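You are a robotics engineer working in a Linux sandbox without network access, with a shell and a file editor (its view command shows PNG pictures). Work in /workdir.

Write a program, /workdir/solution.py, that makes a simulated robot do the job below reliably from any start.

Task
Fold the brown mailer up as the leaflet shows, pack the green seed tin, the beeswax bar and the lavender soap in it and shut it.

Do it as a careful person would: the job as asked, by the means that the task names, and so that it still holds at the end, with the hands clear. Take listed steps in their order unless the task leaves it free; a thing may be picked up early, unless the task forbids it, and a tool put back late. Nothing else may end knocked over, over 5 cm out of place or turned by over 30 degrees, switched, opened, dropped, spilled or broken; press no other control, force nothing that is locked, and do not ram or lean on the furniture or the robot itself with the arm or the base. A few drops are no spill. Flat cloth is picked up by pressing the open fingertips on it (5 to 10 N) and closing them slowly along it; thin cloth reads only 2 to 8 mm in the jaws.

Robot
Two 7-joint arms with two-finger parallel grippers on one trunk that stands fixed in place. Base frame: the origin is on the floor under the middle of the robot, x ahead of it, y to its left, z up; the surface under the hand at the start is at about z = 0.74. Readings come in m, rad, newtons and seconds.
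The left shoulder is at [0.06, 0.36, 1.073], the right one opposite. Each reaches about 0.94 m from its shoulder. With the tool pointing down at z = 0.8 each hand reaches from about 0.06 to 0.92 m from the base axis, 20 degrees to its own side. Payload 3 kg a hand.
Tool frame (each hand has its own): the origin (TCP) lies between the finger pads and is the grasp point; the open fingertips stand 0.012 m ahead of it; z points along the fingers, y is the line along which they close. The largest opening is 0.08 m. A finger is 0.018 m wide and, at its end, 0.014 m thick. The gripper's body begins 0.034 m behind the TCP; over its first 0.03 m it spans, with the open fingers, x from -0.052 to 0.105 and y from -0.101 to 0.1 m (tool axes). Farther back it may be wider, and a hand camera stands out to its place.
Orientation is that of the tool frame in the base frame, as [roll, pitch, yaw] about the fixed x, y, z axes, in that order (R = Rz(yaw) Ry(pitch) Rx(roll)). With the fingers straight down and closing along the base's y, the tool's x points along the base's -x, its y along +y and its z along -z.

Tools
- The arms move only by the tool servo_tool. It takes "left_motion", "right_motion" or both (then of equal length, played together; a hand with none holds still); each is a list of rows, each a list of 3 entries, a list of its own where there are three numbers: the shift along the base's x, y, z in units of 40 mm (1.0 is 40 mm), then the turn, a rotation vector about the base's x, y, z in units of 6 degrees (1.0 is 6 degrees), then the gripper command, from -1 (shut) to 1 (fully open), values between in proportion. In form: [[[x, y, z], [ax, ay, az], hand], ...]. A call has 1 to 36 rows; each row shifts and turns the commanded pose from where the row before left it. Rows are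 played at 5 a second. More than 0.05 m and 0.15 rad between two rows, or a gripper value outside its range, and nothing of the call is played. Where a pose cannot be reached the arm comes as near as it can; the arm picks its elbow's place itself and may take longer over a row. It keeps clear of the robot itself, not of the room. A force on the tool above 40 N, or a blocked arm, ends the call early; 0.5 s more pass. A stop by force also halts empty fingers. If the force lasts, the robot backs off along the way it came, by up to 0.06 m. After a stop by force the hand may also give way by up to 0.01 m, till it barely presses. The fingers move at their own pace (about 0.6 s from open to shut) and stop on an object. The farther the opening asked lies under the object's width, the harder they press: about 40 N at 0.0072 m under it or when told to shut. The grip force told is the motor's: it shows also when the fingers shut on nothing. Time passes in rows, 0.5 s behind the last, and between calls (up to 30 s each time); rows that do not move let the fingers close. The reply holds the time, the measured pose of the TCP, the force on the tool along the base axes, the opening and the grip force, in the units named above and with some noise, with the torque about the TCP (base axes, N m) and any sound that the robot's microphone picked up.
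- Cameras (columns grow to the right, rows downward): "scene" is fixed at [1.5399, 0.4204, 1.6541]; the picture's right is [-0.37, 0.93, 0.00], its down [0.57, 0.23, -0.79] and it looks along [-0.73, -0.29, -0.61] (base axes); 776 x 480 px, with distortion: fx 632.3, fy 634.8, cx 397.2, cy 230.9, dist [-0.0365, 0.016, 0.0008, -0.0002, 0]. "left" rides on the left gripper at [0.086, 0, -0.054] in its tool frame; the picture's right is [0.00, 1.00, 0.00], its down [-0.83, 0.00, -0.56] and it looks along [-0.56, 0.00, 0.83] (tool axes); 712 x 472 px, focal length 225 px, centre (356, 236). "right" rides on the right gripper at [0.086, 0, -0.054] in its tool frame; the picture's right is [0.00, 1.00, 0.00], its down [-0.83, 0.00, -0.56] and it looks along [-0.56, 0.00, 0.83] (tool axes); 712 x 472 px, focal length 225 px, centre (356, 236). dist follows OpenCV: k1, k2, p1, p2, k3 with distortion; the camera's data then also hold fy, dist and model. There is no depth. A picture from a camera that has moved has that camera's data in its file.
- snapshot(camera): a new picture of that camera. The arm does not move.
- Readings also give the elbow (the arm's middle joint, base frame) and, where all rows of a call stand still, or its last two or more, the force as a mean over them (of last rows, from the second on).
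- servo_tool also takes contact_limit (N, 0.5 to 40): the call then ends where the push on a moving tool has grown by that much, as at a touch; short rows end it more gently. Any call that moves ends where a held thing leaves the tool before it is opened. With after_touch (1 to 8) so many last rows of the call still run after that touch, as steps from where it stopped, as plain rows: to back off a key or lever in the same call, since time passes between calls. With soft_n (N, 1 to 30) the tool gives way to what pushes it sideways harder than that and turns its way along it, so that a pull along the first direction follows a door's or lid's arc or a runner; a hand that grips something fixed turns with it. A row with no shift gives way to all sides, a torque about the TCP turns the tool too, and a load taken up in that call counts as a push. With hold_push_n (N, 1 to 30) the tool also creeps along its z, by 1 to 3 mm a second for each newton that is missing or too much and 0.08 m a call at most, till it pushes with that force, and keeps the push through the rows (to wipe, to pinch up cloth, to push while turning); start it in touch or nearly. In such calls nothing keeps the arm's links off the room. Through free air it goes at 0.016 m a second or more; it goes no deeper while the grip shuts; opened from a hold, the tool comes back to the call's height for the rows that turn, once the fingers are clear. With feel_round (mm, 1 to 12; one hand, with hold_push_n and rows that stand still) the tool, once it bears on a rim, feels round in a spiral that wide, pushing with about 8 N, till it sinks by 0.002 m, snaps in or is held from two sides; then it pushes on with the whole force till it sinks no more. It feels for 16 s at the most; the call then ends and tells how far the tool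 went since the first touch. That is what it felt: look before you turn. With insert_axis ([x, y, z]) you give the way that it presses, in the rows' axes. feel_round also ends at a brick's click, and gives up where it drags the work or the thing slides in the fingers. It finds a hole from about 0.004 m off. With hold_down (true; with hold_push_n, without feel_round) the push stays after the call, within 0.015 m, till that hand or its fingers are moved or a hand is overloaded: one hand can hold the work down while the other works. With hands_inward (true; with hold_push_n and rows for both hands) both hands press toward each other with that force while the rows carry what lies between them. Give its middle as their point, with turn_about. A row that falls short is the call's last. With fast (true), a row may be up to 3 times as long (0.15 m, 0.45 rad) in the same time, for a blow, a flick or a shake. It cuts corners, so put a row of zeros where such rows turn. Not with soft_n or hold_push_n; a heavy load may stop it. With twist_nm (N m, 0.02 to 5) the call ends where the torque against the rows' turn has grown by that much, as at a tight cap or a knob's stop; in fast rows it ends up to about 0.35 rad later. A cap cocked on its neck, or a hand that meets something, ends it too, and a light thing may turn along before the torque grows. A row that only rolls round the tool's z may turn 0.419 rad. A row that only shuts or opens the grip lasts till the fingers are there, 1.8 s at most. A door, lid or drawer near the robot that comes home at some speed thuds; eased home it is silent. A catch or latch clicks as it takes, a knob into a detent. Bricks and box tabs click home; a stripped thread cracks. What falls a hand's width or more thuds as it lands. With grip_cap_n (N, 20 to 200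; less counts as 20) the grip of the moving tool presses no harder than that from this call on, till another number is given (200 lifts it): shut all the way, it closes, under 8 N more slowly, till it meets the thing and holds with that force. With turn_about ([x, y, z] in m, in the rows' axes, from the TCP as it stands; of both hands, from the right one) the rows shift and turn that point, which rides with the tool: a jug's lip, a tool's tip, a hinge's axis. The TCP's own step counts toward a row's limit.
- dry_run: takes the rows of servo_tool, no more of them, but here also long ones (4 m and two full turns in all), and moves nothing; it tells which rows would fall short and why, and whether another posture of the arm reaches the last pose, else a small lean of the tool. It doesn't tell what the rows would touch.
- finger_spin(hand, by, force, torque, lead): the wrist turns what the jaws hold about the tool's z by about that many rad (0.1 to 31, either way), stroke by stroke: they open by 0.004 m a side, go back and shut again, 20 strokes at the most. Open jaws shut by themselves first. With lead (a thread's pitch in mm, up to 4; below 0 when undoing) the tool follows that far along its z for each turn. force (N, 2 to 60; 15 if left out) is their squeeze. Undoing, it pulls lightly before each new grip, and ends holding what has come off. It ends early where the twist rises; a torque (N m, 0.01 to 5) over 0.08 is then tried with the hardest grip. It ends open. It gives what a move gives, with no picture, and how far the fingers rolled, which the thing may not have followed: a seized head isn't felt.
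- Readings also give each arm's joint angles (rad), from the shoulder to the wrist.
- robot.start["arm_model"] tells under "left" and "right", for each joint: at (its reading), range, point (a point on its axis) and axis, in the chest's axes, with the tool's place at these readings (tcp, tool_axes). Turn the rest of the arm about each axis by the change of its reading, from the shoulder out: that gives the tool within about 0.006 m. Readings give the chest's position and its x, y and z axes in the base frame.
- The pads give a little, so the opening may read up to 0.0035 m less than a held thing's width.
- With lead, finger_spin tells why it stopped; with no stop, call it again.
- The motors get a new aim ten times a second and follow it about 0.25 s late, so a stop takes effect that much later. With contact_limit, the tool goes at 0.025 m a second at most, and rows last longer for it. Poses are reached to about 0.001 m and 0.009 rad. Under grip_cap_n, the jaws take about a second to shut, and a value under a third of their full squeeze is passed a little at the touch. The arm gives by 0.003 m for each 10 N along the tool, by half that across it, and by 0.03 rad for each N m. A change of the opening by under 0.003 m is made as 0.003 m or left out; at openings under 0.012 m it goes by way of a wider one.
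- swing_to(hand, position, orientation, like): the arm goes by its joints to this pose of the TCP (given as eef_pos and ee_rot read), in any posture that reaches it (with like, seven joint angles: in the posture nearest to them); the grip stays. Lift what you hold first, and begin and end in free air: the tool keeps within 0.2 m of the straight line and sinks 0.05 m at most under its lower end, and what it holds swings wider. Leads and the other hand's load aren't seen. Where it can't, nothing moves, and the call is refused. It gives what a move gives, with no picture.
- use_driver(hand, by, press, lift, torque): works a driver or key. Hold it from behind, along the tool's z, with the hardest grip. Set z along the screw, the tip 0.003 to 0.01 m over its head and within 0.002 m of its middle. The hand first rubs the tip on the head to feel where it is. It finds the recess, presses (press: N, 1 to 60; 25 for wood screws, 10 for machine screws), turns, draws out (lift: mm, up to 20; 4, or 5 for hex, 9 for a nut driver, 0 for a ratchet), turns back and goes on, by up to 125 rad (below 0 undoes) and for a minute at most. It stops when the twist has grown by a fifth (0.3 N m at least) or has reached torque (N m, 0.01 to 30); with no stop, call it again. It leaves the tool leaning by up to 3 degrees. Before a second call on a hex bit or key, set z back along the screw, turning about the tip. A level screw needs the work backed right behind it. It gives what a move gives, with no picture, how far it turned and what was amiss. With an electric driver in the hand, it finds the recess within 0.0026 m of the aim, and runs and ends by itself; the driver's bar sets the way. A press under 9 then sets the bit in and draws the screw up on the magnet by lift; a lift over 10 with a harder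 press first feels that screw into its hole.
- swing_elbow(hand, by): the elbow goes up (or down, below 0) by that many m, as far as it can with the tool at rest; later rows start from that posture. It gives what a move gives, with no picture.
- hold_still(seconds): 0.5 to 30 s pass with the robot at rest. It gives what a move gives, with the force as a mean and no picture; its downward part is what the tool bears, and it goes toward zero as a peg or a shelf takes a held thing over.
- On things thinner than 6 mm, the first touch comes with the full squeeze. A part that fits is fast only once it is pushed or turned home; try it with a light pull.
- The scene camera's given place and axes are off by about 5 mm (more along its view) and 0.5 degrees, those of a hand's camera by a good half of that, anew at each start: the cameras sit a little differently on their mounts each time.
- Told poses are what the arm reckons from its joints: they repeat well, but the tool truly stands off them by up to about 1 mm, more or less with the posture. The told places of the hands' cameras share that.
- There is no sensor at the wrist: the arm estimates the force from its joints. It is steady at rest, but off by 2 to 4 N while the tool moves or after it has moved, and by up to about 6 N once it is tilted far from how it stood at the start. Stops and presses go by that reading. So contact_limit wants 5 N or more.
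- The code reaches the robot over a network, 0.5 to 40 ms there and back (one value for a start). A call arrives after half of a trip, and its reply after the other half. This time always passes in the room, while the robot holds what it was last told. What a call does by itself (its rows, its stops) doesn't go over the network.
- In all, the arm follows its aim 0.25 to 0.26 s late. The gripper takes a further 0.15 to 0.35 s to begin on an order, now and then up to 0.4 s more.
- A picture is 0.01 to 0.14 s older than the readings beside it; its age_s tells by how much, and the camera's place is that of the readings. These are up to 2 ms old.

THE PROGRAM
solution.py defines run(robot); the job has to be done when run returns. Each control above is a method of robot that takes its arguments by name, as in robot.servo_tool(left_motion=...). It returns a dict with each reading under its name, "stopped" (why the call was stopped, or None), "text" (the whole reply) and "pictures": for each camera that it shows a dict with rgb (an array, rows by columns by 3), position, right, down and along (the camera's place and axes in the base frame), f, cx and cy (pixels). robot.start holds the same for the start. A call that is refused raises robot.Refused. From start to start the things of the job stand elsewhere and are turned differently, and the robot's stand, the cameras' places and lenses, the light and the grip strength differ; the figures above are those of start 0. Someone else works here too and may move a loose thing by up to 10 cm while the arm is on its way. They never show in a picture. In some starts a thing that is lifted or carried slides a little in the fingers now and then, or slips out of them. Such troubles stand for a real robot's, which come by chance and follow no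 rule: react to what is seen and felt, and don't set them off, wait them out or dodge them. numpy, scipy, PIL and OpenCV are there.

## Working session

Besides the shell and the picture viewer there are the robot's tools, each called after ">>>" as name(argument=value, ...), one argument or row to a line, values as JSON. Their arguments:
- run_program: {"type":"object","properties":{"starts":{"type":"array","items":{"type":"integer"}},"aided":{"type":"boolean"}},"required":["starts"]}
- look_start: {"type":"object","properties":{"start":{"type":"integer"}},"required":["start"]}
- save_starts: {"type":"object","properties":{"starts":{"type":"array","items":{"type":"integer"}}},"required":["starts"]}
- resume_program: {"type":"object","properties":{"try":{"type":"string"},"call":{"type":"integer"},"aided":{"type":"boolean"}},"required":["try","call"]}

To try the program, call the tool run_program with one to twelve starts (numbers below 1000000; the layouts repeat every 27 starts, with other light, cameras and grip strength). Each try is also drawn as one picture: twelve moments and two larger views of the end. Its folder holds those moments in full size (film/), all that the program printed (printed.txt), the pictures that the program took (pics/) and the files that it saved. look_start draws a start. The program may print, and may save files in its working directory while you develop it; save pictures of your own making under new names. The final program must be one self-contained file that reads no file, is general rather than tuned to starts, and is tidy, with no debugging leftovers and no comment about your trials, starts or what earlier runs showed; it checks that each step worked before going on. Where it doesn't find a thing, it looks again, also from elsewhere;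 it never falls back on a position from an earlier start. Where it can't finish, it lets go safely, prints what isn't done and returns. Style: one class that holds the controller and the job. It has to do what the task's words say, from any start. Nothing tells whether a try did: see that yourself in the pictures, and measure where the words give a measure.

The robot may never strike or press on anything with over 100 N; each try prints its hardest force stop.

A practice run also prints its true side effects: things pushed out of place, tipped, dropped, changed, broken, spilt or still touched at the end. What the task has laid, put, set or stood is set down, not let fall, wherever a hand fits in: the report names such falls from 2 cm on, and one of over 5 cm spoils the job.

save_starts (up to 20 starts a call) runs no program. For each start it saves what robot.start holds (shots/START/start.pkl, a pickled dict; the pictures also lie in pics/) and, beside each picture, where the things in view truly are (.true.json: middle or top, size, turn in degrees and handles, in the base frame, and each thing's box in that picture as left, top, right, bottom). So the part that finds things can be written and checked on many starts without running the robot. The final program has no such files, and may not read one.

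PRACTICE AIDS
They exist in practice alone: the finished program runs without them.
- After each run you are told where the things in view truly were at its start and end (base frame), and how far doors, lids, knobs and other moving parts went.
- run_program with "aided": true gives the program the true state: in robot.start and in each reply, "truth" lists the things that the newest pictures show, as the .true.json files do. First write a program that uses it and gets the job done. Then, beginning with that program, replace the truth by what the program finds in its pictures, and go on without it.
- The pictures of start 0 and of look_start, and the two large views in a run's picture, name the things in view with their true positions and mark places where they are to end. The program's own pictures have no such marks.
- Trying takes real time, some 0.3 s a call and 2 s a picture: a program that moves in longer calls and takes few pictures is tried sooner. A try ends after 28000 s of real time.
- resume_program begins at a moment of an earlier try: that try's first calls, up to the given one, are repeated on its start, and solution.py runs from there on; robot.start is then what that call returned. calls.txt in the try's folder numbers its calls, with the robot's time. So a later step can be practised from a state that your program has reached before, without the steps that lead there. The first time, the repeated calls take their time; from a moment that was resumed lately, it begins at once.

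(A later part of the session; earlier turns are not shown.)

```bash
cd /workdir; cat src/e_goods.py src/g_main.py; cat dev_tail.py
```

```text
    # ------------------------------------------------------------------ choosing where to work

    def station(self, poses, outline, yaw, near, but=(), stay=0):
        """The place and turn of the mailer, close to these, at which the hands can take their poses.

        The poses (by hand) and the outline, which has to stay clear, are given about the mailer.
        """
        steps = np.arange(-240, 241, 12)
        places = near + np.array([(x, y, 0) for x in steps for y in steps])
        places = places[self.at(self.support, places) > 45]
        options = []
        for turned in yaw + np.array([0, -10, 10, -20, 20]):
            spin = turn(z=turned)
            fit = np.minimum(self.room(places[:, None] + np.array(outline) @ spin.T, but).min(1) / 20, 1)
            for hand, way in poses.items():
                for tip, axes, *gap in way:
                    tips, axes = places + spin @ tip, spin @ axes
                    fit = np.min([fit, self.spare_reach(hand, tips, axes) / 25, self.hand_room(tips, axes, *gap, but=but) / 16,
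                                  self.at(self.support, tips) / 25 + (tip[2] > 7)], 0)
            score = 100 * fit + self.at(self.support, places).clip(0, 120) / 2.5
            score -= np.linalg.norm((places - near) * (2, 1, 0), axis=1) / 8 + abs(turned - yaw) / 1.5
            score += stay * (turned == yaw) * (places == near).all(1)
            options.append((score.max(), places[score.argmax()], turned))
        return max(options, key=lambda option: option[0])[1:]

    # ------------------------------------------------------------------ the goods

    def grips(self, name, leans):
        """Ways to take one of the goods, the likeliest first: hand, world pose and the width in the jaws."""
        centre, yaw = self.goods[name]
        size = GOODS[name][0]
        card = self.card_points()
        card = np.c_[card, np.zeros(len(card))][card[:, 2] > 8]
        options = []
        for quarter, lean, skew, inset in itertools.product(range(4), leans, (0, -12, 12, -24, 24), (0, 9, 16)):
            width, span = size[1 - quarter % 2], size[quarter % 2]
            gap = min(80, width + 22 + abs(skew) / 2)
            if lean > 0 and (quarter % 2 or skew or inset) or quarter % 2 and (abs(skew) > 12 or inset > span / 2 - 7):
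                continue
            spin = turn(z=yaw + 90 * quarter)
            axes = spin @ turn(z=skew) @ down(0, 0, lean)
            tip = centre + spin @ (-inset, 0, 6.4 + 4.5 * sin(abs(lean))) + 5 * axes[:, 2] * (1, 1, 0)
            room = min(self.hand_room(tip, axes, gap, but=[name]), self.apart(self.hand_at(tip, axes, gap), card).min() if len(card) else 99)
            cost = 0.3 * abs(lean) + 0.6 * abs(skew) + inset + 8 * (quarter % 2) + 3 * max(0, 12 - room)
            for hand in HANDS:
                spare = self.spare_reach(hand, tip, axes)
                across = max(0, -SIDE[hand] * centre[1]) / 20
                options.append((cost + across + max(0, 25 - spare) ** 2 / 12, hand, (tip, axes, gap), width))
        return sorted(options, key=lambda option: option[0])

    def pick(self, name, leans, then=()):
        """Take one of the goods with a hand that can then take these poses. Returns it, and its pose about the good."""
        later = {hand: self.effort(hand, then) if then else 0 for hand in HANDS}
        for _ in range(5):
            options = [(cost + (later[hand] + self.effort(hand, [raised(pose, 70), pose])) / 3, hand, pose, width)
                       for cost, hand, pose, width in self.grips(name, leans)[:6]]
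            _, hand, (tip, axes, gap), width = min(options, key=lambda option: option[0])
            centre, yaw = self.goods[name]
            hold = (tip - centre) @ turn(z=yaw), turn(z=-yaw) @ axes, gap

            def pose():
                centre, yaw = self.goods[name]
                return centre + turn(z=yaw) @ hold[0], turn(z=yaw) @ hold[1], gap

            self.park(OTHER[hand], wide=True)
            self.travel(hand, raised(pose(), 70), pose())
            if self.look_at_good(name, hand) > 25:
                continue
            self.go(hand, raised(pose(), 24), step=15)
            if self.look_at_good(name, hand) < 6 and not self.go(hand, pose(), step=6, contact_limit=8) \
                    and self.look_at_good(name, hand) < 6:
                self.grip(hand, 0, 20)
                self.shift(hand, 12 * UP, step=6)
                if abs(self.opening(hand) - width + 1) < 4.5:
                    self.held = name
                    return hand, hold
                self.shift(hand, -12 * UP, step=6, contact_limit=6)
                self.grip(hand, gap)
            self.shift(hand, 70 * UP, step=15)
            self.look_at_good(name, hand)
        raise RuntimeError(f"could not take hold of the {name}")

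    def still_held(self, hand, stop):
        """Check after a move that the jaws have not lost what they carry."""
        if self.opening(hand) < 25:
            name, self.held = self.held, None
            raise RuntimeError(f"the {name} slipped out of the jaws")
        if stop:
            raise RuntimeError(stop)

    def set_down(self, hand):
        """Lower what a hand holds till it rests, let it go and rise."""
        tip, axes = self.aim[hand]
        self.go(hand, (np.array([*tip[:2], 4 + 4.5 * np.hypot(*axes[:2, 2])]), axes), step=4, contact_limit=6)
        self.grip(hand, self.opening(hand) + 16)
        self.held = None
        self.shift(hand, 60 * UP, step=15)

    def in_the_way(self):
        return [name for name, (centre, _) in self.goods.items() if self.at(self.siding, centre) < 30 or self.grips(name, (5,))[0][0] > 45]

    def clear_table(self):
        """Move the goods out of the way of the work, to places that a hand reaches upright."""
        for name in sorted(self.in_the_way(), key=lambda name: np.linalg.norm(self.goods[name][0])):
            hand, hold = self.pick(name, (0, -15, -28, -36, -42))
            options = []
            for rank, spot in zip(range(4), self.spots(hand)):
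                options += [(cost + 6 * rank, *more) for cost, *more in self.carries(hand, hold, spot)]
                if min(option[0] for option in options) < 45:
                    break
            cost, way, place = min(options, key=lambda option: option[0])
            if self.follow(hand, self.joints(hand), way[::2], self.surroundings(hand))[0] > cost + 10:
                self.still_held(hand, self.go(hand, way[0], step=15))
                self.travel(hand, *way[::2])
            self.still_held(hand, self.go(hand, *way[:-1], raised(way[-1], 10), step=25))
            self.goods[name] = place
            self.set_down(hand)
            self.look_at_good(name, hand)

    def spots(self, hand):
        """Free places for what a hand holds, the best first."""
        others = [np.linalg.norm(PLANE - centre, axis=2) - 84 for name, (centre, _) in self.goods.items() if name != self.held]
        reach, away = np.linalg.norm(GRID - SHOULDER[hand][:2], axis=2), np.linalg.norm(PLANE - self.work_place[0], axis=2)
        score = np.min([self.siding - 40, self.support - 38, self.room(PLANE, GOODS) - 90, reach - 320, 740 - reach, 420 - away, *others], 0)
        score = score.clip(None, 4) - (reach + 2 * away) / 300
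        while True:
            spot = PLANE[np.unravel_index(score.argmax(), score.shape)]
            yield spot
            score[np.linalg.norm(PLANE - spot, axis=2) < 60] = -np.inf

    def carries(self, hand, hold, spot):
        """Ways to carry what a hand holds low over the table to a spot: cost, poses, and how it then lies."""
        centre, yaw = self.goods[self.held]
        bend = (self.work_place[0] - (centre + spot) / 2) * (np.linalg.norm(spot - centre) > 250)
        for by in sorted(range(-180, 181, 30), key=abs):
            way = []
            for t, rise in [(t, 36) for t in np.linspace(0, 1, 10)] + [(1, 0)]:
                spin = turn(z=yaw + by * np.clip(2 * t - 0.2, 0, 1))
                way.append((centre + (spot - centre) * t + 2 * t * (1 - t) * bend + spin @ hold[0] + rise * UP, spin @ hold[1]))
            room = min(self.hand_room(tip, axes, hold[2] - 10) for tip, axes in way[1:])
            cost = abs(by) / 15 + (1000 - room if room < 8 else self.posture(hand, way[::2])[0])
            yield cost, way, (spot, yaw + by)
            if cost < 15:
                return

    def pack(self, name):
        """Set one of the goods down in the mailer and slide it to its place, clear of the next one."""
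        side, release, rest = PLACES[name]
        width = GOODS[name][0][1]
        axes = down(-90, -5)
        over, low = (np.array([release, -4.0, 100]), axes), (np.array([release, 1, 17 if side else 22.5]), axes)
        hand, _ = self.pick(name, (5,), [self.world(raised(over, 50)), self.world(low)])
        self.still_held(hand, self.shift(hand, 70 * UP, step=20))
        self.come(hand, (np.array([release, -45.0, 105]), axes), over, low)
        self.look()
        self.still_held(hand, self.work(hand, over, raised(low, 20), step=15))
        self.work(hand, low, step=5, contact_limit=8)
        self.grip(hand, width + 7)
        self.held = None
        self.goods[name] = self.world((np.array([rest, 0, 3.0]), axes))[0], self.yaw + 90
        self.packed.append(name)
        self.work(hand, raised(low, 15), step=5)
        if side:
            start, end = (release - side * (width / 2 + 22), rest - side * (width / 2 + 12))
            self.work(hand, (np.array([start, 1, 32]), axes), step=10)
            self.grip(hand, 0)
            self.work(hand, *[(np.array([x, 1, 17]), axes) for x in (start, end, end - side * 8)], step=5)
        self.work(hand, (np.array([0, -4, 70]), axes), (np.array([0, -35, 150]), axes), step=20)
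        self.check_packed(hand)


    def survey(self):
        """Find the blank, the leaflet and the goods, and calibrate the cameras on the blank."""
        views = [self.view(camera, picture) for camera, picture in self.robot.start["pictures"].items()]
        self.move(*[[raised(self.aim[hand], max(0, 330 - self.aim[hand][0][2]))] for hand in HANDS], step=40)
        for spread in (0, 120, 240):
            if spread:
                self.move(*[[(np.array([480, (140 + spread) * SIDE[hand], 330]), down(135 * SIDE[hand]))] for hand in HANDS], step=40)
                views += self.snap("scene", *HANDS)
            if self.find_blank(views):
                break
        else:
            raise RuntimeError("the blank is not to be seen")
        x, y, _ = self.world((PIVOT, np.eye(3)))[0]
        for ahead, camera in ((max(x - 190, 380), 135), (min(x + 50, 660), 45)):
            self.move(*[[(np.array([ahead, y + 190 * SIDE[hand], 330]), down(camera * SIDE[hand]))] for hand in HANDS], step=40)
            views += self.snap("scene", *HANDS)
        self.calibrate(views)
        covered = self.map_table(views)
        self.find_goods(views)
        self.map_clutter(covered)
        self.plan_work()

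    def recover(self):
        """After a mishap, put down what is held, get both hands clear and look afresh."""
        if self.reply["stopped"]:
            self.aim = {hand: self.pose(hand) for hand in HANDS}
        self.pressing = None
        for hand in sorted(HANDS, key=lambda hand: -self.pose(hand)[0][2]):
            if self.held and self.opening(hand) > 25 and self.gap[hand] == 0:
                self.set_down(hand)
            elif self.aim[hand][0][2] < 200:
                self.let_go(hand, max(self.gap[hand], self.opening(hand) + 16 * (self.opening(hand) > 1)), 80)
                self.shift(hand, 30 * UP, step=15)
        self.look(*CREASES)
        self.park(*HANDS)
        self.look(*CREASES)

    def attempt(self, name, work, done):
        """Do a step until it is seen to be done."""
        for _ in range(4):
            try:
                work()
            except (RuntimeError, self.robot.Refused) as trouble:
                print(f"{name}: {trouble}")
                for _ in range(3):
                    try:
                        self.recover()
                        break
                    except (RuntimeError, self.robot.Refused) as trouble:
                        print(f"getting clear: {trouble}")
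            if done():
                return True
        return False

    def run(self):
        steps = list(self.steps())
        for index, step in enumerate(steps):
            if not self.attempt(*step):
                print("Not done: " + ", ".join(name for name, *_ in steps[index:]))
                return
        print("The mailer is folded, packed and shut.")


def run(robot):
    MailerJob(robot).run()


# ======================================================================= development harness
import builtins, pickle, time, os, traceback, glob
np.set_printoptions(precision=1, suppress=True, linewidth=220)
NAMES = {"front": "front wall", "back": "back wall", "lid": "lid", "tuck": "tuck flap"}
for _s, _w in ((1, "right"), (-1, "left")):
    for _k, _n in (("front ear", "front ear"), ("back ear", "back ear"), ("outer", "outer wall"), ("top", "wall top"), ("inner", "inner wall"), ("wing", "lid wing")):
        NAMES[_k, _s] = f"{_w} {_n}"
SHORT = {k: "".join(w[0] for w in n.split()) if n != "lid" else n for k, n in NAMES.items()}
def log(*a):
    with open("log.txt", "a") as f: builtins.print(*a, file=f)
def where():
    f = sys._getframe(); o = []
    while f:
        if f.f_code.co_name in vars(MailerJob) and f.f_code.co_name not in ("move", "go", "work", "come", "attempt", "run", "shift", "snap", "track"): o.append(f"{f.f_code.co_name}:{f.f_lineno}")
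        f = f.f_back
    return "<".join(o[:3])
class Proxy:
    def __init__(s, robot):
        s.r = robot; s.start = robot.start; s.Refused = robot.Refused; s.n = 0; s.T = {}; s.job = None; s.take(robot.start); s.pics = []
    def take(s, o):
        for t in o.get("truth") or []: s.T[t["name"]] = t
    def __getattr__(s, name):
        def call(**kw):
            try: o = getattr(s.r, name)(**kw)
            except s.Refused as e:
                s.n += 1; log(s.n, "REFUSED", name, str(e)[:200], where()); raise
            s.n += 1; s.take(o); j = s.job
            if name == "snapshot": s.pics.append((kw["camera"], o["pictures"][kw["camera"]])); return o
            old, j.reply = j.reply, o
            hands = [h for h in HANDS if h + "_motion" in kw or kw.get("hand") == h or name == "servo_tool" and j.pressing == h and o["stopped"]] or HANDS
            txt = " | ".join(f"{h[0]} {j.local(j.pose(h)[0])} e{j.local(j.pose(h)[0]) - j.local(j.aim[h][0]) if name != 'swing_to' else ''} F{np.array(o[h + '_wrist_force']) @ turn(z=j.yaw)} g{j.opening(h):.1f}" for h in hands)
            j.reply = old
            extra = [l for l in o["text"].split("\n") if "heard" in l]
            log(f"  {s.n} {o['clock']:.0f}s {where()} {txt} {s.brief()}", *extra, "STOP " + o["stopped"][:110] if o["stopped"] else "")
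            return o
        return call
    last = {}
    def brief(s, full=False):
        if "brown mailer" not in s.T: return ""
        m = s.T["brown mailer"]; now = {SHORT[k]: s.T["brown mailer " + n]["now"] for k, n in NAMES.items() if "brown mailer " + n in s.T}
        now.update(x=m["centre"][0] * 1000, y=m["centre"][1] * 1000, yaw=m["yaw"], tilt=m["tilt"])
        ch = {k: v for k, v in now.items() if abs(v - s.last.get(k, 0)) > 1.4 or full and abs(v) > 1.4}; s.last = {**s.last, **ch}
        return " ".join(f"{k}={v:.0f}" for k, v in ch.items())
class Dev(MailerJob):
    def true_state(s):
        T = s.robot.T; st = s.state.copy()
        if "brown mailer" in T:
            m = T["brown mailer"]; st[:3] = *np.array(m["centre"][:2]) * 1000, s.yaw + wrap(m["yaw"] - s.yaw)
            piv = [(T["brown mailer " + NAMES[k]]["pivot"], PANELS[k][1]) for k in ("front", "back", ("outer", 1), ("outer", -1)) if "brown mailer " + NAMES[k] in T]
            if len(piv) == 4 and m["tilt"] < 2:
                W, L = (np.array([p[i][:2] for p in piv], float) for i in (0, 1)); W *= 1000
                st[:2] = (W.mean(0) * 4 + st[:2]) / 5; W -= W.mean(0)
                st[2] += 0.6 * wrap(np.degrees(np.arctan2((L[:, 0] * W[:, 1] - L[:, 1] * W[:, 0]).sum(), (L * W).sum())) - st[2])
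        for i, k in enumerate(CREASES):
            if "brown mailer " + NAMES[k] in T: st[3 + i] = T["brown mailer " + NAMES[k]]["now"]
        return st
    def dump(s, kind, **more):
        r = s.robot; pics, r.pics = r.pics, []
        keep = {k: v for k, v in s.reply.items() if k.startswith(("left", "right"))}
        for _, p in pics: p["jpg"] = cv2.imencode(".png", p["rgb"])[1]
        pickle.dump(dict(kind=kind, where=where(), pics=[(c, {k: v for k, v in p.items() if k != "rgb"}) for c, p in pics], reply=keep, state=s.state.copy(),
                         true=s.true_state(), T=dict(r.T), goods=dict(s.goods), packed=list(s.packed), held=s.held, mounts=dict(s.mounts), wood=dict(s.wood), **more), open(f"d{r.n + s.base:04}_{kind}.pkl", "wb"))
    def true_good(s, name):
        t = s.robot.T[name]; return np.array([t["centre"][0] * 1000, t["centre"][1] * 1000, 3.0 * (name in s.packed)]), t["yaw"]
    def view(s, camera, picture):
        v = super().view(camera, picture)
        if s.siding is None: s.surveyed.append((camera, picture, {k: v for k, v in s.reply.items() if k.startswith(("left", "right"))}))
        return v
    def calibrate(s, views):
        pickle.dump(dict(views=s.surveyed, state=s.state.copy(), true=s.true_state(), T=dict(s.robot.T)), open("survey.pkl", "wb")); s.robot.pics = []
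        if "calib" in TRUTH: s.state = s.true_state()
        else: super().calibrate(views); log("  CALIB", s.mounts, "err", (s.state - s.true_state())[:3])
    def find_goods(s, views):
        if "goods" in TRUTH: s.goods = {n: s.true_good(n) for n in GOODS}
        else: super().find_goods(views)
        log("  goods", s.goods, "leaflet", s.leaflet, s.robot.T.get("mailer leaflet", {}).get("centre"))
    def track(s, views, creases):
        s.dump("look", creases=creases); was = s.state.copy(); true = s.true_state()
        if "track" in TRUTH: s.state = true
        else: t = time.time(); super().track(views, creases); log(f"  TRACK {time.time() - t:.1f}s", s.state[:3], " ".join(f"{SHORT[k]}={s.angle(k):.0f}" for k in CREASES if abs(s.angle(k)) > 3),
                                                                "ERR", (s.state - true)[:3], " ".join(f"{SHORT[k]}={e:.0f}" for k, e in zip(CREASES, (s.state - true)[3:]) if abs(e) > 2.5) if s.robot.T else "")
        log(f"  {s.robot.n} LOOK {where()} moved {(s.state - was)[:3]}")
    def look_at_good(s, name, hand):
        if "goods" not in TRUTH:
            was = dict(s.goods); d = super().look_at_good(name, hand); s.dump("good", name=name, hand=hand, was=was)
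            log(f"  {s.robot.n} GOOD {name} {s.goods[name][0]} {s.goods[name][1]:.0f} moved {d:.1f}", *(("ERR", s.goods[name][0] - s.true_good(name)[0], wrap(2 * (s.goods[name][1] - s.true_good(name)[1])) / 2) if name in s.robot.T else ())); return d
        s.snap(hand); s.dump("good", name=name, hand=hand, was=dict(s.goods)); was, were = s.goods[name]; c, y = s.true_good(name)
        s.goods[name] = c, were + wrap(2 * (y - were)) / 2; d = np.linalg.norm(c - was) + 30 * abs(sin(y - were))
        log(f"  {s.robot.n} GOOD {name} {c} {y} tilt {s.robot.T[name]['tilt']} moved {d:.1f}"); return d
    def check_packed(s, hand):
        if "goods" not in TRUTH: super().check_packed(hand)
        else: s.snap(hand, "scene")
        s.dump("packed", hand=hand)
        log("  PACKED", s.packed, *[f"{s.local(np.array(s.robot.T[n]['centre']) * 1000 - TABLE * UP)} {wrap(s.robot.T[n]['yaw'] - s.yaw):.0f} t{s.robot.T[n]['tilt']}" for n in s.packed if n in s.robot.T])
    def attempt(s, name, work, done):
        s.index += 1
        if s.index < s.first: return True
        if s.index > LAST: return False
        keep = {k: v for k, v in vars(s).items() if k not in ("robot", "reply", "surveyed", "first", "base")}
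        pickle.dump((keep, s.robot.T, s.robot.n + s.base), open(f"step{s.index:02}.pkl", "wb"))
        t = time.time(); log(f"== step {s.index} {name} at call {s.robot.n + s.base}")
        tries = [0]
        def logged():
            tries[0] += 1
            if tries[0] > TRIES: raise SystemExit
            try: work()
            except Exception as e: log("TROUBLE", repr(e)[:200], "<".join(f"{f.name}:{f.lineno}" for f in traceback.extract_tb(e.__traceback__)[:0:-1])); raise
            finally: log(f"-- {name}: {s.robot.brief(True)} est {s.state}")
        try: ok = super().attempt(name, logged, done)
        except SystemExit: ok = False
        log(f"== {'ok' if ok else 'FAILED'} {name} tries {tries[0]} real {time.time() - t:.0f}s"); return ok
import sys
def run(robot):
    p = Proxy(robot); j = Dev(p); p.job = j; j.surveyed = []; j.index = -1; j.first = 0; j.base = 0
    if RESUME:
        keep, T, j.base = pickle.load(open(glob.glob(f"/workdir/runs/{RESUME[0]:03}_*/step{RESUME[1]:02}.pkl")[0], "rb")); vars(j).update(keep); p.T = {**T, **p.T}
        j.first, j.index = RESUME[1], -1; j.pressing = None; j.look()
    try: j.run()
    except Exception: log(traceback.format_exc()); raise
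```

```bash
cd /workdir; sed -n 1,300p src/f_fold.py
```

```text
    # ------------------------------------------------------------------ poses about the mailer

    @staticmethod
    def finger_extent(axes, normal):
        """How far the shut fingertips reach from their middle along a direction."""
        return 9.6 * abs(normal @ axes[:, 0]) + 12 * abs(normal @ axes[:, 1])

    @staticmethod
    def on_wall(side, angle, radius, lean, x=0.0, camera=None, extent=8.0):
        """Fingertips against the outside of the front (-1) or back (1) wall, at a radius from its crease."""
        y = 51.5 + radius * cos(angle) + 1.5 * sin(angle) + extent * cos(lean)
        z = 1.5 + radius * sin(angle) - 1.5 * cos(angle) - extent * sin(lean)
        return np.array([x, side * y, z]), down(90 * side if camera is None else camera, lean * side), 0

    def on_ear(self, side, wall, wall_angle, angle, radius, height, axes):
        """Fingertips against the outside of an ear of the front (-1) or back (1) wall."""
        up = np.array([0, wall * cos(wall_angle), sin(wall_angle)])
        inward = np.array([0, -wall * sin(wall_angle), cos(wall_angle)])
        out = np.array([side, 0, 0])
        normal = out * sin(angle) - inward * cos(angle)
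        touch = (side * 90, wall * 51.5, 1.5) + up * height + radius * (out * cos(angle) + inward * sin(angle))
        return touch + normal * (1.5 + self.finger_extent(axes, normal)), axes, 0

    @staticmethod
    def tilted(side, tilt, pose):
        """A pose carried along as one side of the mailer is raised about the opposite edge of its floor."""
        spin, edge = turn(y=-side * tilt), np.array([-side * 93, 0, 0])
        return (edge + spin @ (pose[0] - edge), spin @ pose[1], *pose[2:])

    def on_flap(self, side, outer, bend, radius, lean, deeper=0.0, tilt=0.0, y=0.0, gap=0.0, out=0.0):
        """The back of a finger against a side flap's inner wall, which is bent against its outer wall."""
        x, z = (93.3, 1.5) + sum(length * np.array([cos(angle), sin(angle)]) for length, angle in (
            (58, outer), (6.9, outer + bend / 2), (radius, outer + bend), (1.5, outer + bend - 90)))
        axes = down(-90, 0, side * lean)
        touch = self.tilted(side, tilt, (np.array([side * x, y, z]), axes))[0]
        return touch + deeper * axes[:, 2] + (12 + gap / 2) * np.array([side * cos(lean), 0, -sin(lean)]) + (side * out, 0, 0), axes, gap

    @staticmethod
    def astride(side, x, z, gap, lean=0.0):
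        """The jaws astride a side wall, with the outer finger's pad at x and z."""
        return np.array([side * (x - gap / 2 * cos(lean)), 0, z + gap / 2 * sin(lean)]), down(-90, 0, side * lean)

    @staticmethod
    def on_lid(angle, height):
        """A point up the lid, which stands at an angle, and the ways up it and out of its inside."""
        up = np.array([0, -sin(angle - 1.5), cos(angle - 1.5)])
        return (0, 53, 59.5) + height * up, up, np.array([0, -up[2], up[1]])

    def on_wing(self, side, angle, height, radius, lid, swivel, out=0.0):
        """A corner of the fingertips against the outside of a wing."""
        point, _, forward = self.on_lid(lid, height)
        outward = np.array([side, 0, 0])
        normal = outward * sin(angle) - forward * cos(angle)
        axes = turn(z=side * swivel) @ down(90 - 90 * side, 0, 42 * side)
        corner = axes @ (np.tanh(4 * normal @ axes) * (9.6, 12, 0))
        touch = point + outward * (82 + out) + radius * (outward * cos(angle) + forward * sin(angle))
        return touch + corner + normal * (1.5 + self.finger_extent(axes, normal) - normal @ corner), axes, 0

    def on_tuck(self, lid, angle, radius, lean, off=0.0, deeper=0.0):
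        """An edge of the fingertips on the outside of the tuck flap."""
        _, along, inward = self.on_lid(lid + angle, 0)
        axes = down(-90, -lean)
        touch = self.on_lid(lid, 99.6)[0] + radius * along - (1.5 + off) * inward + (0, deeper, 0)
        return touch + axes @ (-9 * np.tanh(8 * inward @ axes[:, 0]), 0, 0.6), axes, 0

    def round_tuck(self, lid, angle):
        """The jaws on both faces of the tuck flap, from its left corner."""
        along = self.on_lid(lid + angle, 0)[1]
        return self.on_lid(lid, 99.6)[0] + 26 * along + (-58, 0, 0), turn(x=lid + angle - 1.5) @ down(0, 0, -55)

    def round_front(self, x, camera, lean=0.0, height=38.0):
        """The jaws on both faces of the front wall, from above."""
        angle = np.clip(self.angle("front"), 78, 92)
        return np.array([x, -51.5 - (height + 5) / np.tan(np.radians(angle)), height]), down(camera, angle - 90, lean)

    # ------------------------------------------------------------------ holding and moving the mailer

    def take_hold(self, hand, pose, *then, partner=()):
        """Close the jaws on card at the pose that a function gives, after a close look."""
        def back(distance):
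            tip, axes = pose()
            return tip - distance * axes[:, 2], axes, 36

        self.come(hand, raised(back(35), 35), pose(), *then, partner=partner)
        self.look()
        self.work(hand, back(35))
        if self.work(hand, pose(), step=8, contact_limit=7):
            raise RuntimeError("the fingers came down on the card")
        self.grip(hand, 0)
        if not 1.2 < self.opening(hand) < 14:
            raise RuntimeError("the jaws missed the card")

    def front_hold(self, hand):
        side = SIDE[hand]
        return self.round_front(-56 * side, 90 + 90 * side, -30 * side)

    @staticmethod
    def side_hold(hand):
        return np.array([-90.0 * SIDE[hand], -22, 42]), down(-90, -38)

    def settle(self, poses, outline, yaw):
        """Carry the mailer by its front wall to where these poses can be taken, unless they can be here."""
        yaw = self.yaw if abs(wrap(self.yaw - yaw - 5)) < 18 else yaw
        near = self.centre if yaw == self.yaw else np.array([max(self.work_place[0][0], 560 - yaw / 1.7), self.centre[1], 0])
        place, yaw = self.station(poses, outline, yaw, near, stay=35 * (yaw == self.yaw))
        if np.linalg.norm(place - self.centre) < 13 and yaw == self.yaw:
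            return
        by = wrap(yaw - self.yaw)
        options = []
        for hand, camera in itertools.product(HANDS, (0, 180)):
            tip, axes = self.round_front(0, camera)
            way = [((place - self.centre) * t @ turn(z=self.yaw) + turn(z=by * t) @ tip + 7 * UP, turn(z=by * t) @ axes)
                   for t in np.linspace(0, 1, 7)]
            cost = self.effort(hand, [self.world(pose) for pose in way])
            room = min(self.hand_room(*self.world(pose)) for pose in way)
            options.append((cost + 8 * max(0, 15 - room), hand, camera, way))
        _, hand, camera, way = min(options, key=lambda option: option[0])
        self.park(OTHER[hand], wide=True)
        self.take_hold(hand, lambda: self.round_front(0, camera), *way)
        tip, axes = self.aim[hand]
        by, start = wrap(yaw - self.yaw), self.centre
        way = [(start + (place - start) * t + turn(z=by * t) @ (tip - start), turn(z=by * t) @ axes) for t in np.linspace(0, 1, 7)]
        stop = self.go(hand, *[raised(pose, 7) for pose in way], way[-1], step=14, sweep=4)
        if stop:
            raise RuntimeError(stop)
        self.state[:3] = *place[:2], self.yaw + by
        self.let_go(hand)
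        self.park(*HANDS)
        self.look()

    # ------------------------------------------------------------------ laying the blank out

    def plan_work(self):
        """Choose where the blank is to lie, and map how far each cell of the table is out of the work's way."""
        circle = [(233 * cos(angle), 37 + 233 * sin(angle), 0) for angle in range(0, 360, 15)]
        poses = {"right": [(PIVOT, down(-90, -8)), self.on_wall(-1, 1, 68, 3, 30), self.on_wall(-1, 1, 66, 0, 30, 0),
                           self.on_wall(-1, 55, 45, 22, 30), self.on_wall(-1, 135, 45, 24, 30)],
                 "left": [(np.array([-25, 12, 6]), down(90, 22)), self.on_wall(1, 8, 215, 42)]}
        self.work_place = place, yaw = self.station(poses, circle, 0, np.array([560, self.centre[1], 0]), GOODS)
        pivot = place + turn(z=yaw) @ PIVOT
        drag = pivot - self.world((PIVOT, np.eye(3)))[0]
        free = np.any([self.footprint(drag * t) for t in np.linspace(0, 1, 5)], 0)
        free |= self.stencil([self.oblong(110, 420, 210)], place, yaw)
        free |= (np.linalg.norm(GRID - pivot[:2], axis=2) < 233) | self.stencil([self.oblong(220, 470, 20)], place, 0)
        behind = (GRID[..., 0] > place[0]) & (np.abs(GRID[..., 1] - place[1]) < 200)
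        self.siding = self.distance_to(free | behind)

    def lay_out(self):
        """Pin the blank with one fingertip, drag it to its place and push it round the pin with the other hand."""
        place, yaw = self.work_place
        goal = place + turn(z=yaw) @ PIVOT
        for _ in range(24):
            pivot = self.centre + turn(z=self.yaw) @ PIVOT
            drag, by = goal - pivot, wrap(yaw - self.yaw)
            there = np.linalg.norm(drag) < 16
            if there and abs(by) < 5:
                break
            hand = "right" if there or self.spare_reach("right", pivot, down(-90, -8)) > 12 else "left"
            axes = down(90 * SIDE[hand], 8 * SIDE[hand])
            if hand != self.pressing or np.linalg.norm(self.aim[hand][0] - pivot) > 32:
                if self.pressing:
                    self.lift_off(40)
                if self.aim[hand][0][2] > 60 or np.linalg.norm(self.aim[hand][0] - pivot) > 120:
                    self.park(OTHER[hand])
                    pushes = [(goal + 200 * turn(z=angle)[:, 0], down(90)) for angle in (130, 80, 30) if hand == "right"]
                    self.travel(hand, (pivot + 70 * UP, axes, 0), (pivot, axes), (goal, axes), partner=pushes)
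                    self.look()
                pivot = self.centre + turn(z=self.yaw) @ PIVOT
                self.go(hand, (pivot + 30 * UP, axes), (pivot + 6 * UP, axes), step=15)
                self.press(hand, 9)
            elif there:
                self.push_round(1.1 * by)
            else:
                self.go(hand, (self.aim[hand][0] + drag * (1.15, 1.15, 0), axes), step=6)
                self.state[:2] += drag[:2]
                self.look()
        if self.pressing:
            self.lift_off(50)
        self.park(*HANDS)
        self.look()

    def push_round(self, by):
        """One stroke of the left fingertips on an edge of the blank, round the pin of the right ones."""
        sense = np.sign(by)
        pin = self.pose("right")[0] * (1, 1, 0)
        edges = (((188, -47), (0, -1), 70), ((-188, 47), (0, 1), 70), ((81, 224), (1, 0), 45),
                 ((-72, -108.7), (0, -1), 60), ((-137, -74), (-1, 0), 40))
        other = self.spheres("right", self.joints("right"))
        options = []
        for (point, normal, most), camera in itertools.product(edges, (60, 90, 120)):
            point, normal = (np.array([sense * x, y, 0]) @ turn(z=-self.yaw) for x, y in (point, normal))
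            arm = self.centre + point - pin
            if np.cross(normal, arm)[2] * sense < 100:
                continue
            axes, way = down(camera), []
            for angle in np.linspace(0, np.clip(by, -most, most), int(min(abs(by), most) / 8) + 2):
                spin = turn(z=angle)
                tip = pin + spin @ (arm + normal * self.finger_extent(axes, spin @ normal)) + 1.2 * UP
                beside = abs(wrap(bearing(tip - pin) - camera)) < 75 and wrap(bearing(tip - pin) - bearing(pin - SHOULDER["left"]) - 20) > 32
                balls = np.vstack([self.hand_at(tip + rise * UP, axes) for rise in (0, 100)])
                if not beside or min(self.spare_reach("left", tip, axes), self.hand_room(tip, axes), self.apart(balls, other).min()) < 12:
                    break
                way.append((tip, axes, 0))
                reached = angle
            if len(way) > 1:
                options.append((abs(reached) - self.posture("left", way[::3] + way[-1:])[0] / 5, abs(reached), way, normal))
        if not options:
            raise RuntimeError("no edge of the blank is in reach")
        _, angle, way, normal = max(options, key=lambda option: option[0])
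        start, end = ((pose[0] + 10 * turn(z=turned) @ normal, *pose[1:]) for pose, turned in ((way[0], 0), (way[-1], sense * angle)))
        self.travel("left", raised(start, 50), start, *way[::3])
        self.go("left", raised(start, 10), raised(start, 4), start, *way, end, raised(end, 20), raised(end, 90), step=12)
        by = 0.9 * sense * angle
        self.state[:3] = *(pin + turn(z=by) @ (self.centre - pin) - angle / 3.5 * turn(z=by / 2) @ normal)[:2], self.yaw + by
        self.look()

    # ------------------------------------------------------------------ front and back walls

    def pin(self, hand, x, y, axes, force, *then, partner=()):
        """Come over a point of the mailer, look, and press it on the table."""
        low = np.array([x, y, 11.0]), axes, 0
        self.come(hand, raised(low, 80), low, *then, partner=partner)
        self.look()
        self.work(hand, raised(low, 40), low, step=15)
        self.press(hand, force)

    def fold_front(self):
        """Rub the front wall's edge up off the table, then get under it and bend it well past upright."""
        def rub(angle, radius=55):
            return self.on_wall(-1, angle, radius, -1, 30, 0, 12)

        def bend(angle, radius=45, lean=24):
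            return self.on_wall(-1, angle, radius, lean, 30, extent=10)

        self.pin("left", -25, 12, down(90, 22), 19, partner=[rub(0.5), bend(35, 48, 20), bend(138)])
        if self.angle("front") < 6:
            self.come("right", raised(rub(0.5, 66), 60), rub(0.5), rub(28))
            self.look()
            self.work("right", raised(rub(0.5, 66), 10), rub(0.5, 66), step=12)
            self.work("right", rub(0.5), rub(0.5), *map(rub, (4, 8, 15, 22)), rub(28, 54), step=2.5)
            self.wait(3)
            self.work("right", rub(20, 57), rub(10, 70), raised(rub(10, 70), 40), step=6)
            self.expect({"front": 10})
        start = max(2, self.angle("front") - 20)
        way = [bend(*values) for values in ((2, 53.5, 3), (8, 53.5, 5), (16, 53.5, 8), (25, 52, 14), (35, 48, 20), (55, 45, 22),
                                            (75,), (90,), (105,), (120,), (130,), (138,)) if values[0] >= start]
        outside = bend(start, 70, 3)
        self.come("right", raised(outside, 50), outside, *way[::3])
        self.work("right", raised(outside, 8), outside, step=12)
        self.work("right", *way, step=4.5)
        self.wait(6)
        self.work("right", *map(bend, (120, 100, 80, 60)), bend(60, 90), step=10)
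        self.expect({"front": 80})
        self.lift_off(70)
        self.park(*HANDS)
        self.look("front")

    def crease_back(self):
        """The lid is too limp to lift the back wall by, so hold that flat and swing the floor up instead."""
        def swung(angle, lean):
            return np.array([60, 51.5 - 103 * cos(angle) + 34 * sin(lean), 1.5 + 103 * sin(angle) + 34 * cos(lean)]), down(0, lean)

        way = [swung(*values) for values in ((10, -4), (20, -2), (35, 0), (50, 2), (65, 3), (80, 4), (90, 5), (96, 6))]
        presser = np.array([-65.0, 84, 6]), down(90, 22)
        self.settle({"right": [swung(0, -4), way[-1]], "left": [presser]}, BLANK, 0)
        self.pin("left", *presser[0][:2], presser[1], 18, partner=way[1::2])
        self.take_hold("right", lambda: swung(0, -4), *way[1::2])
        stop = self.work("right", *way, step=8)
        if not stop:
            self.wait(10)
            stop = self.work("right", *way[-3:2:-1], step=8)
        if stop:
            raise RuntimeError(stop)
        self.lift_off(25)
        self.work("left", (np.array([-65, 130, 70]), presser[1]), (np.array([-65, 300, 90]), presser[1]))
        self.work("right", *way[2::-1], swung(0, -4), step=8)
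        self.let_go("right", 40)
        self.expect({"front": 52, "back": 45})
        self.park(*HANDS)
        self.look("front", "back")

    def fold_walls(self):
        """Bend the back wall and then the front wall so far over that they spring back to upright."""
        def back(angle, radius=47, lean=42):
            return self.on_wall(1, angle, radius, lean)

        def front(angle, radius=47, lean=42):
            return self.on_wall(-1, angle, radius, lean)

        leaning = down(-90, -22)
        holder = np.array([-10.0, -22, 14]), leaning
        outside = front(32, 70, 22)
        self.settle({"right": [(np.array([-10, -22, 3]), down(-90)), outside, front(90), front(150, 47, 35)],
                     "left": [back(8, 215), back(160, 47, 26)]}, BLANK, 0)
        under = [back(8, 215), back(10, 150), back(15, 110), back(25, 75)]
        self.pin("right", -10, -22, down(-90), 12, holder, outside, front(90), front(150), partner=[under[0], back(90), back(150)])
        self.press("right", 19, self.world(holder)[1])
        self.come("left", raised(under[0], 160), *under, back(90))
        self.work("left", *under)
        self.work("left", back(40, 55), *map(back, (55, 70, 85, 100, 115, 130, 138, 144, 150)), step=6)
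```

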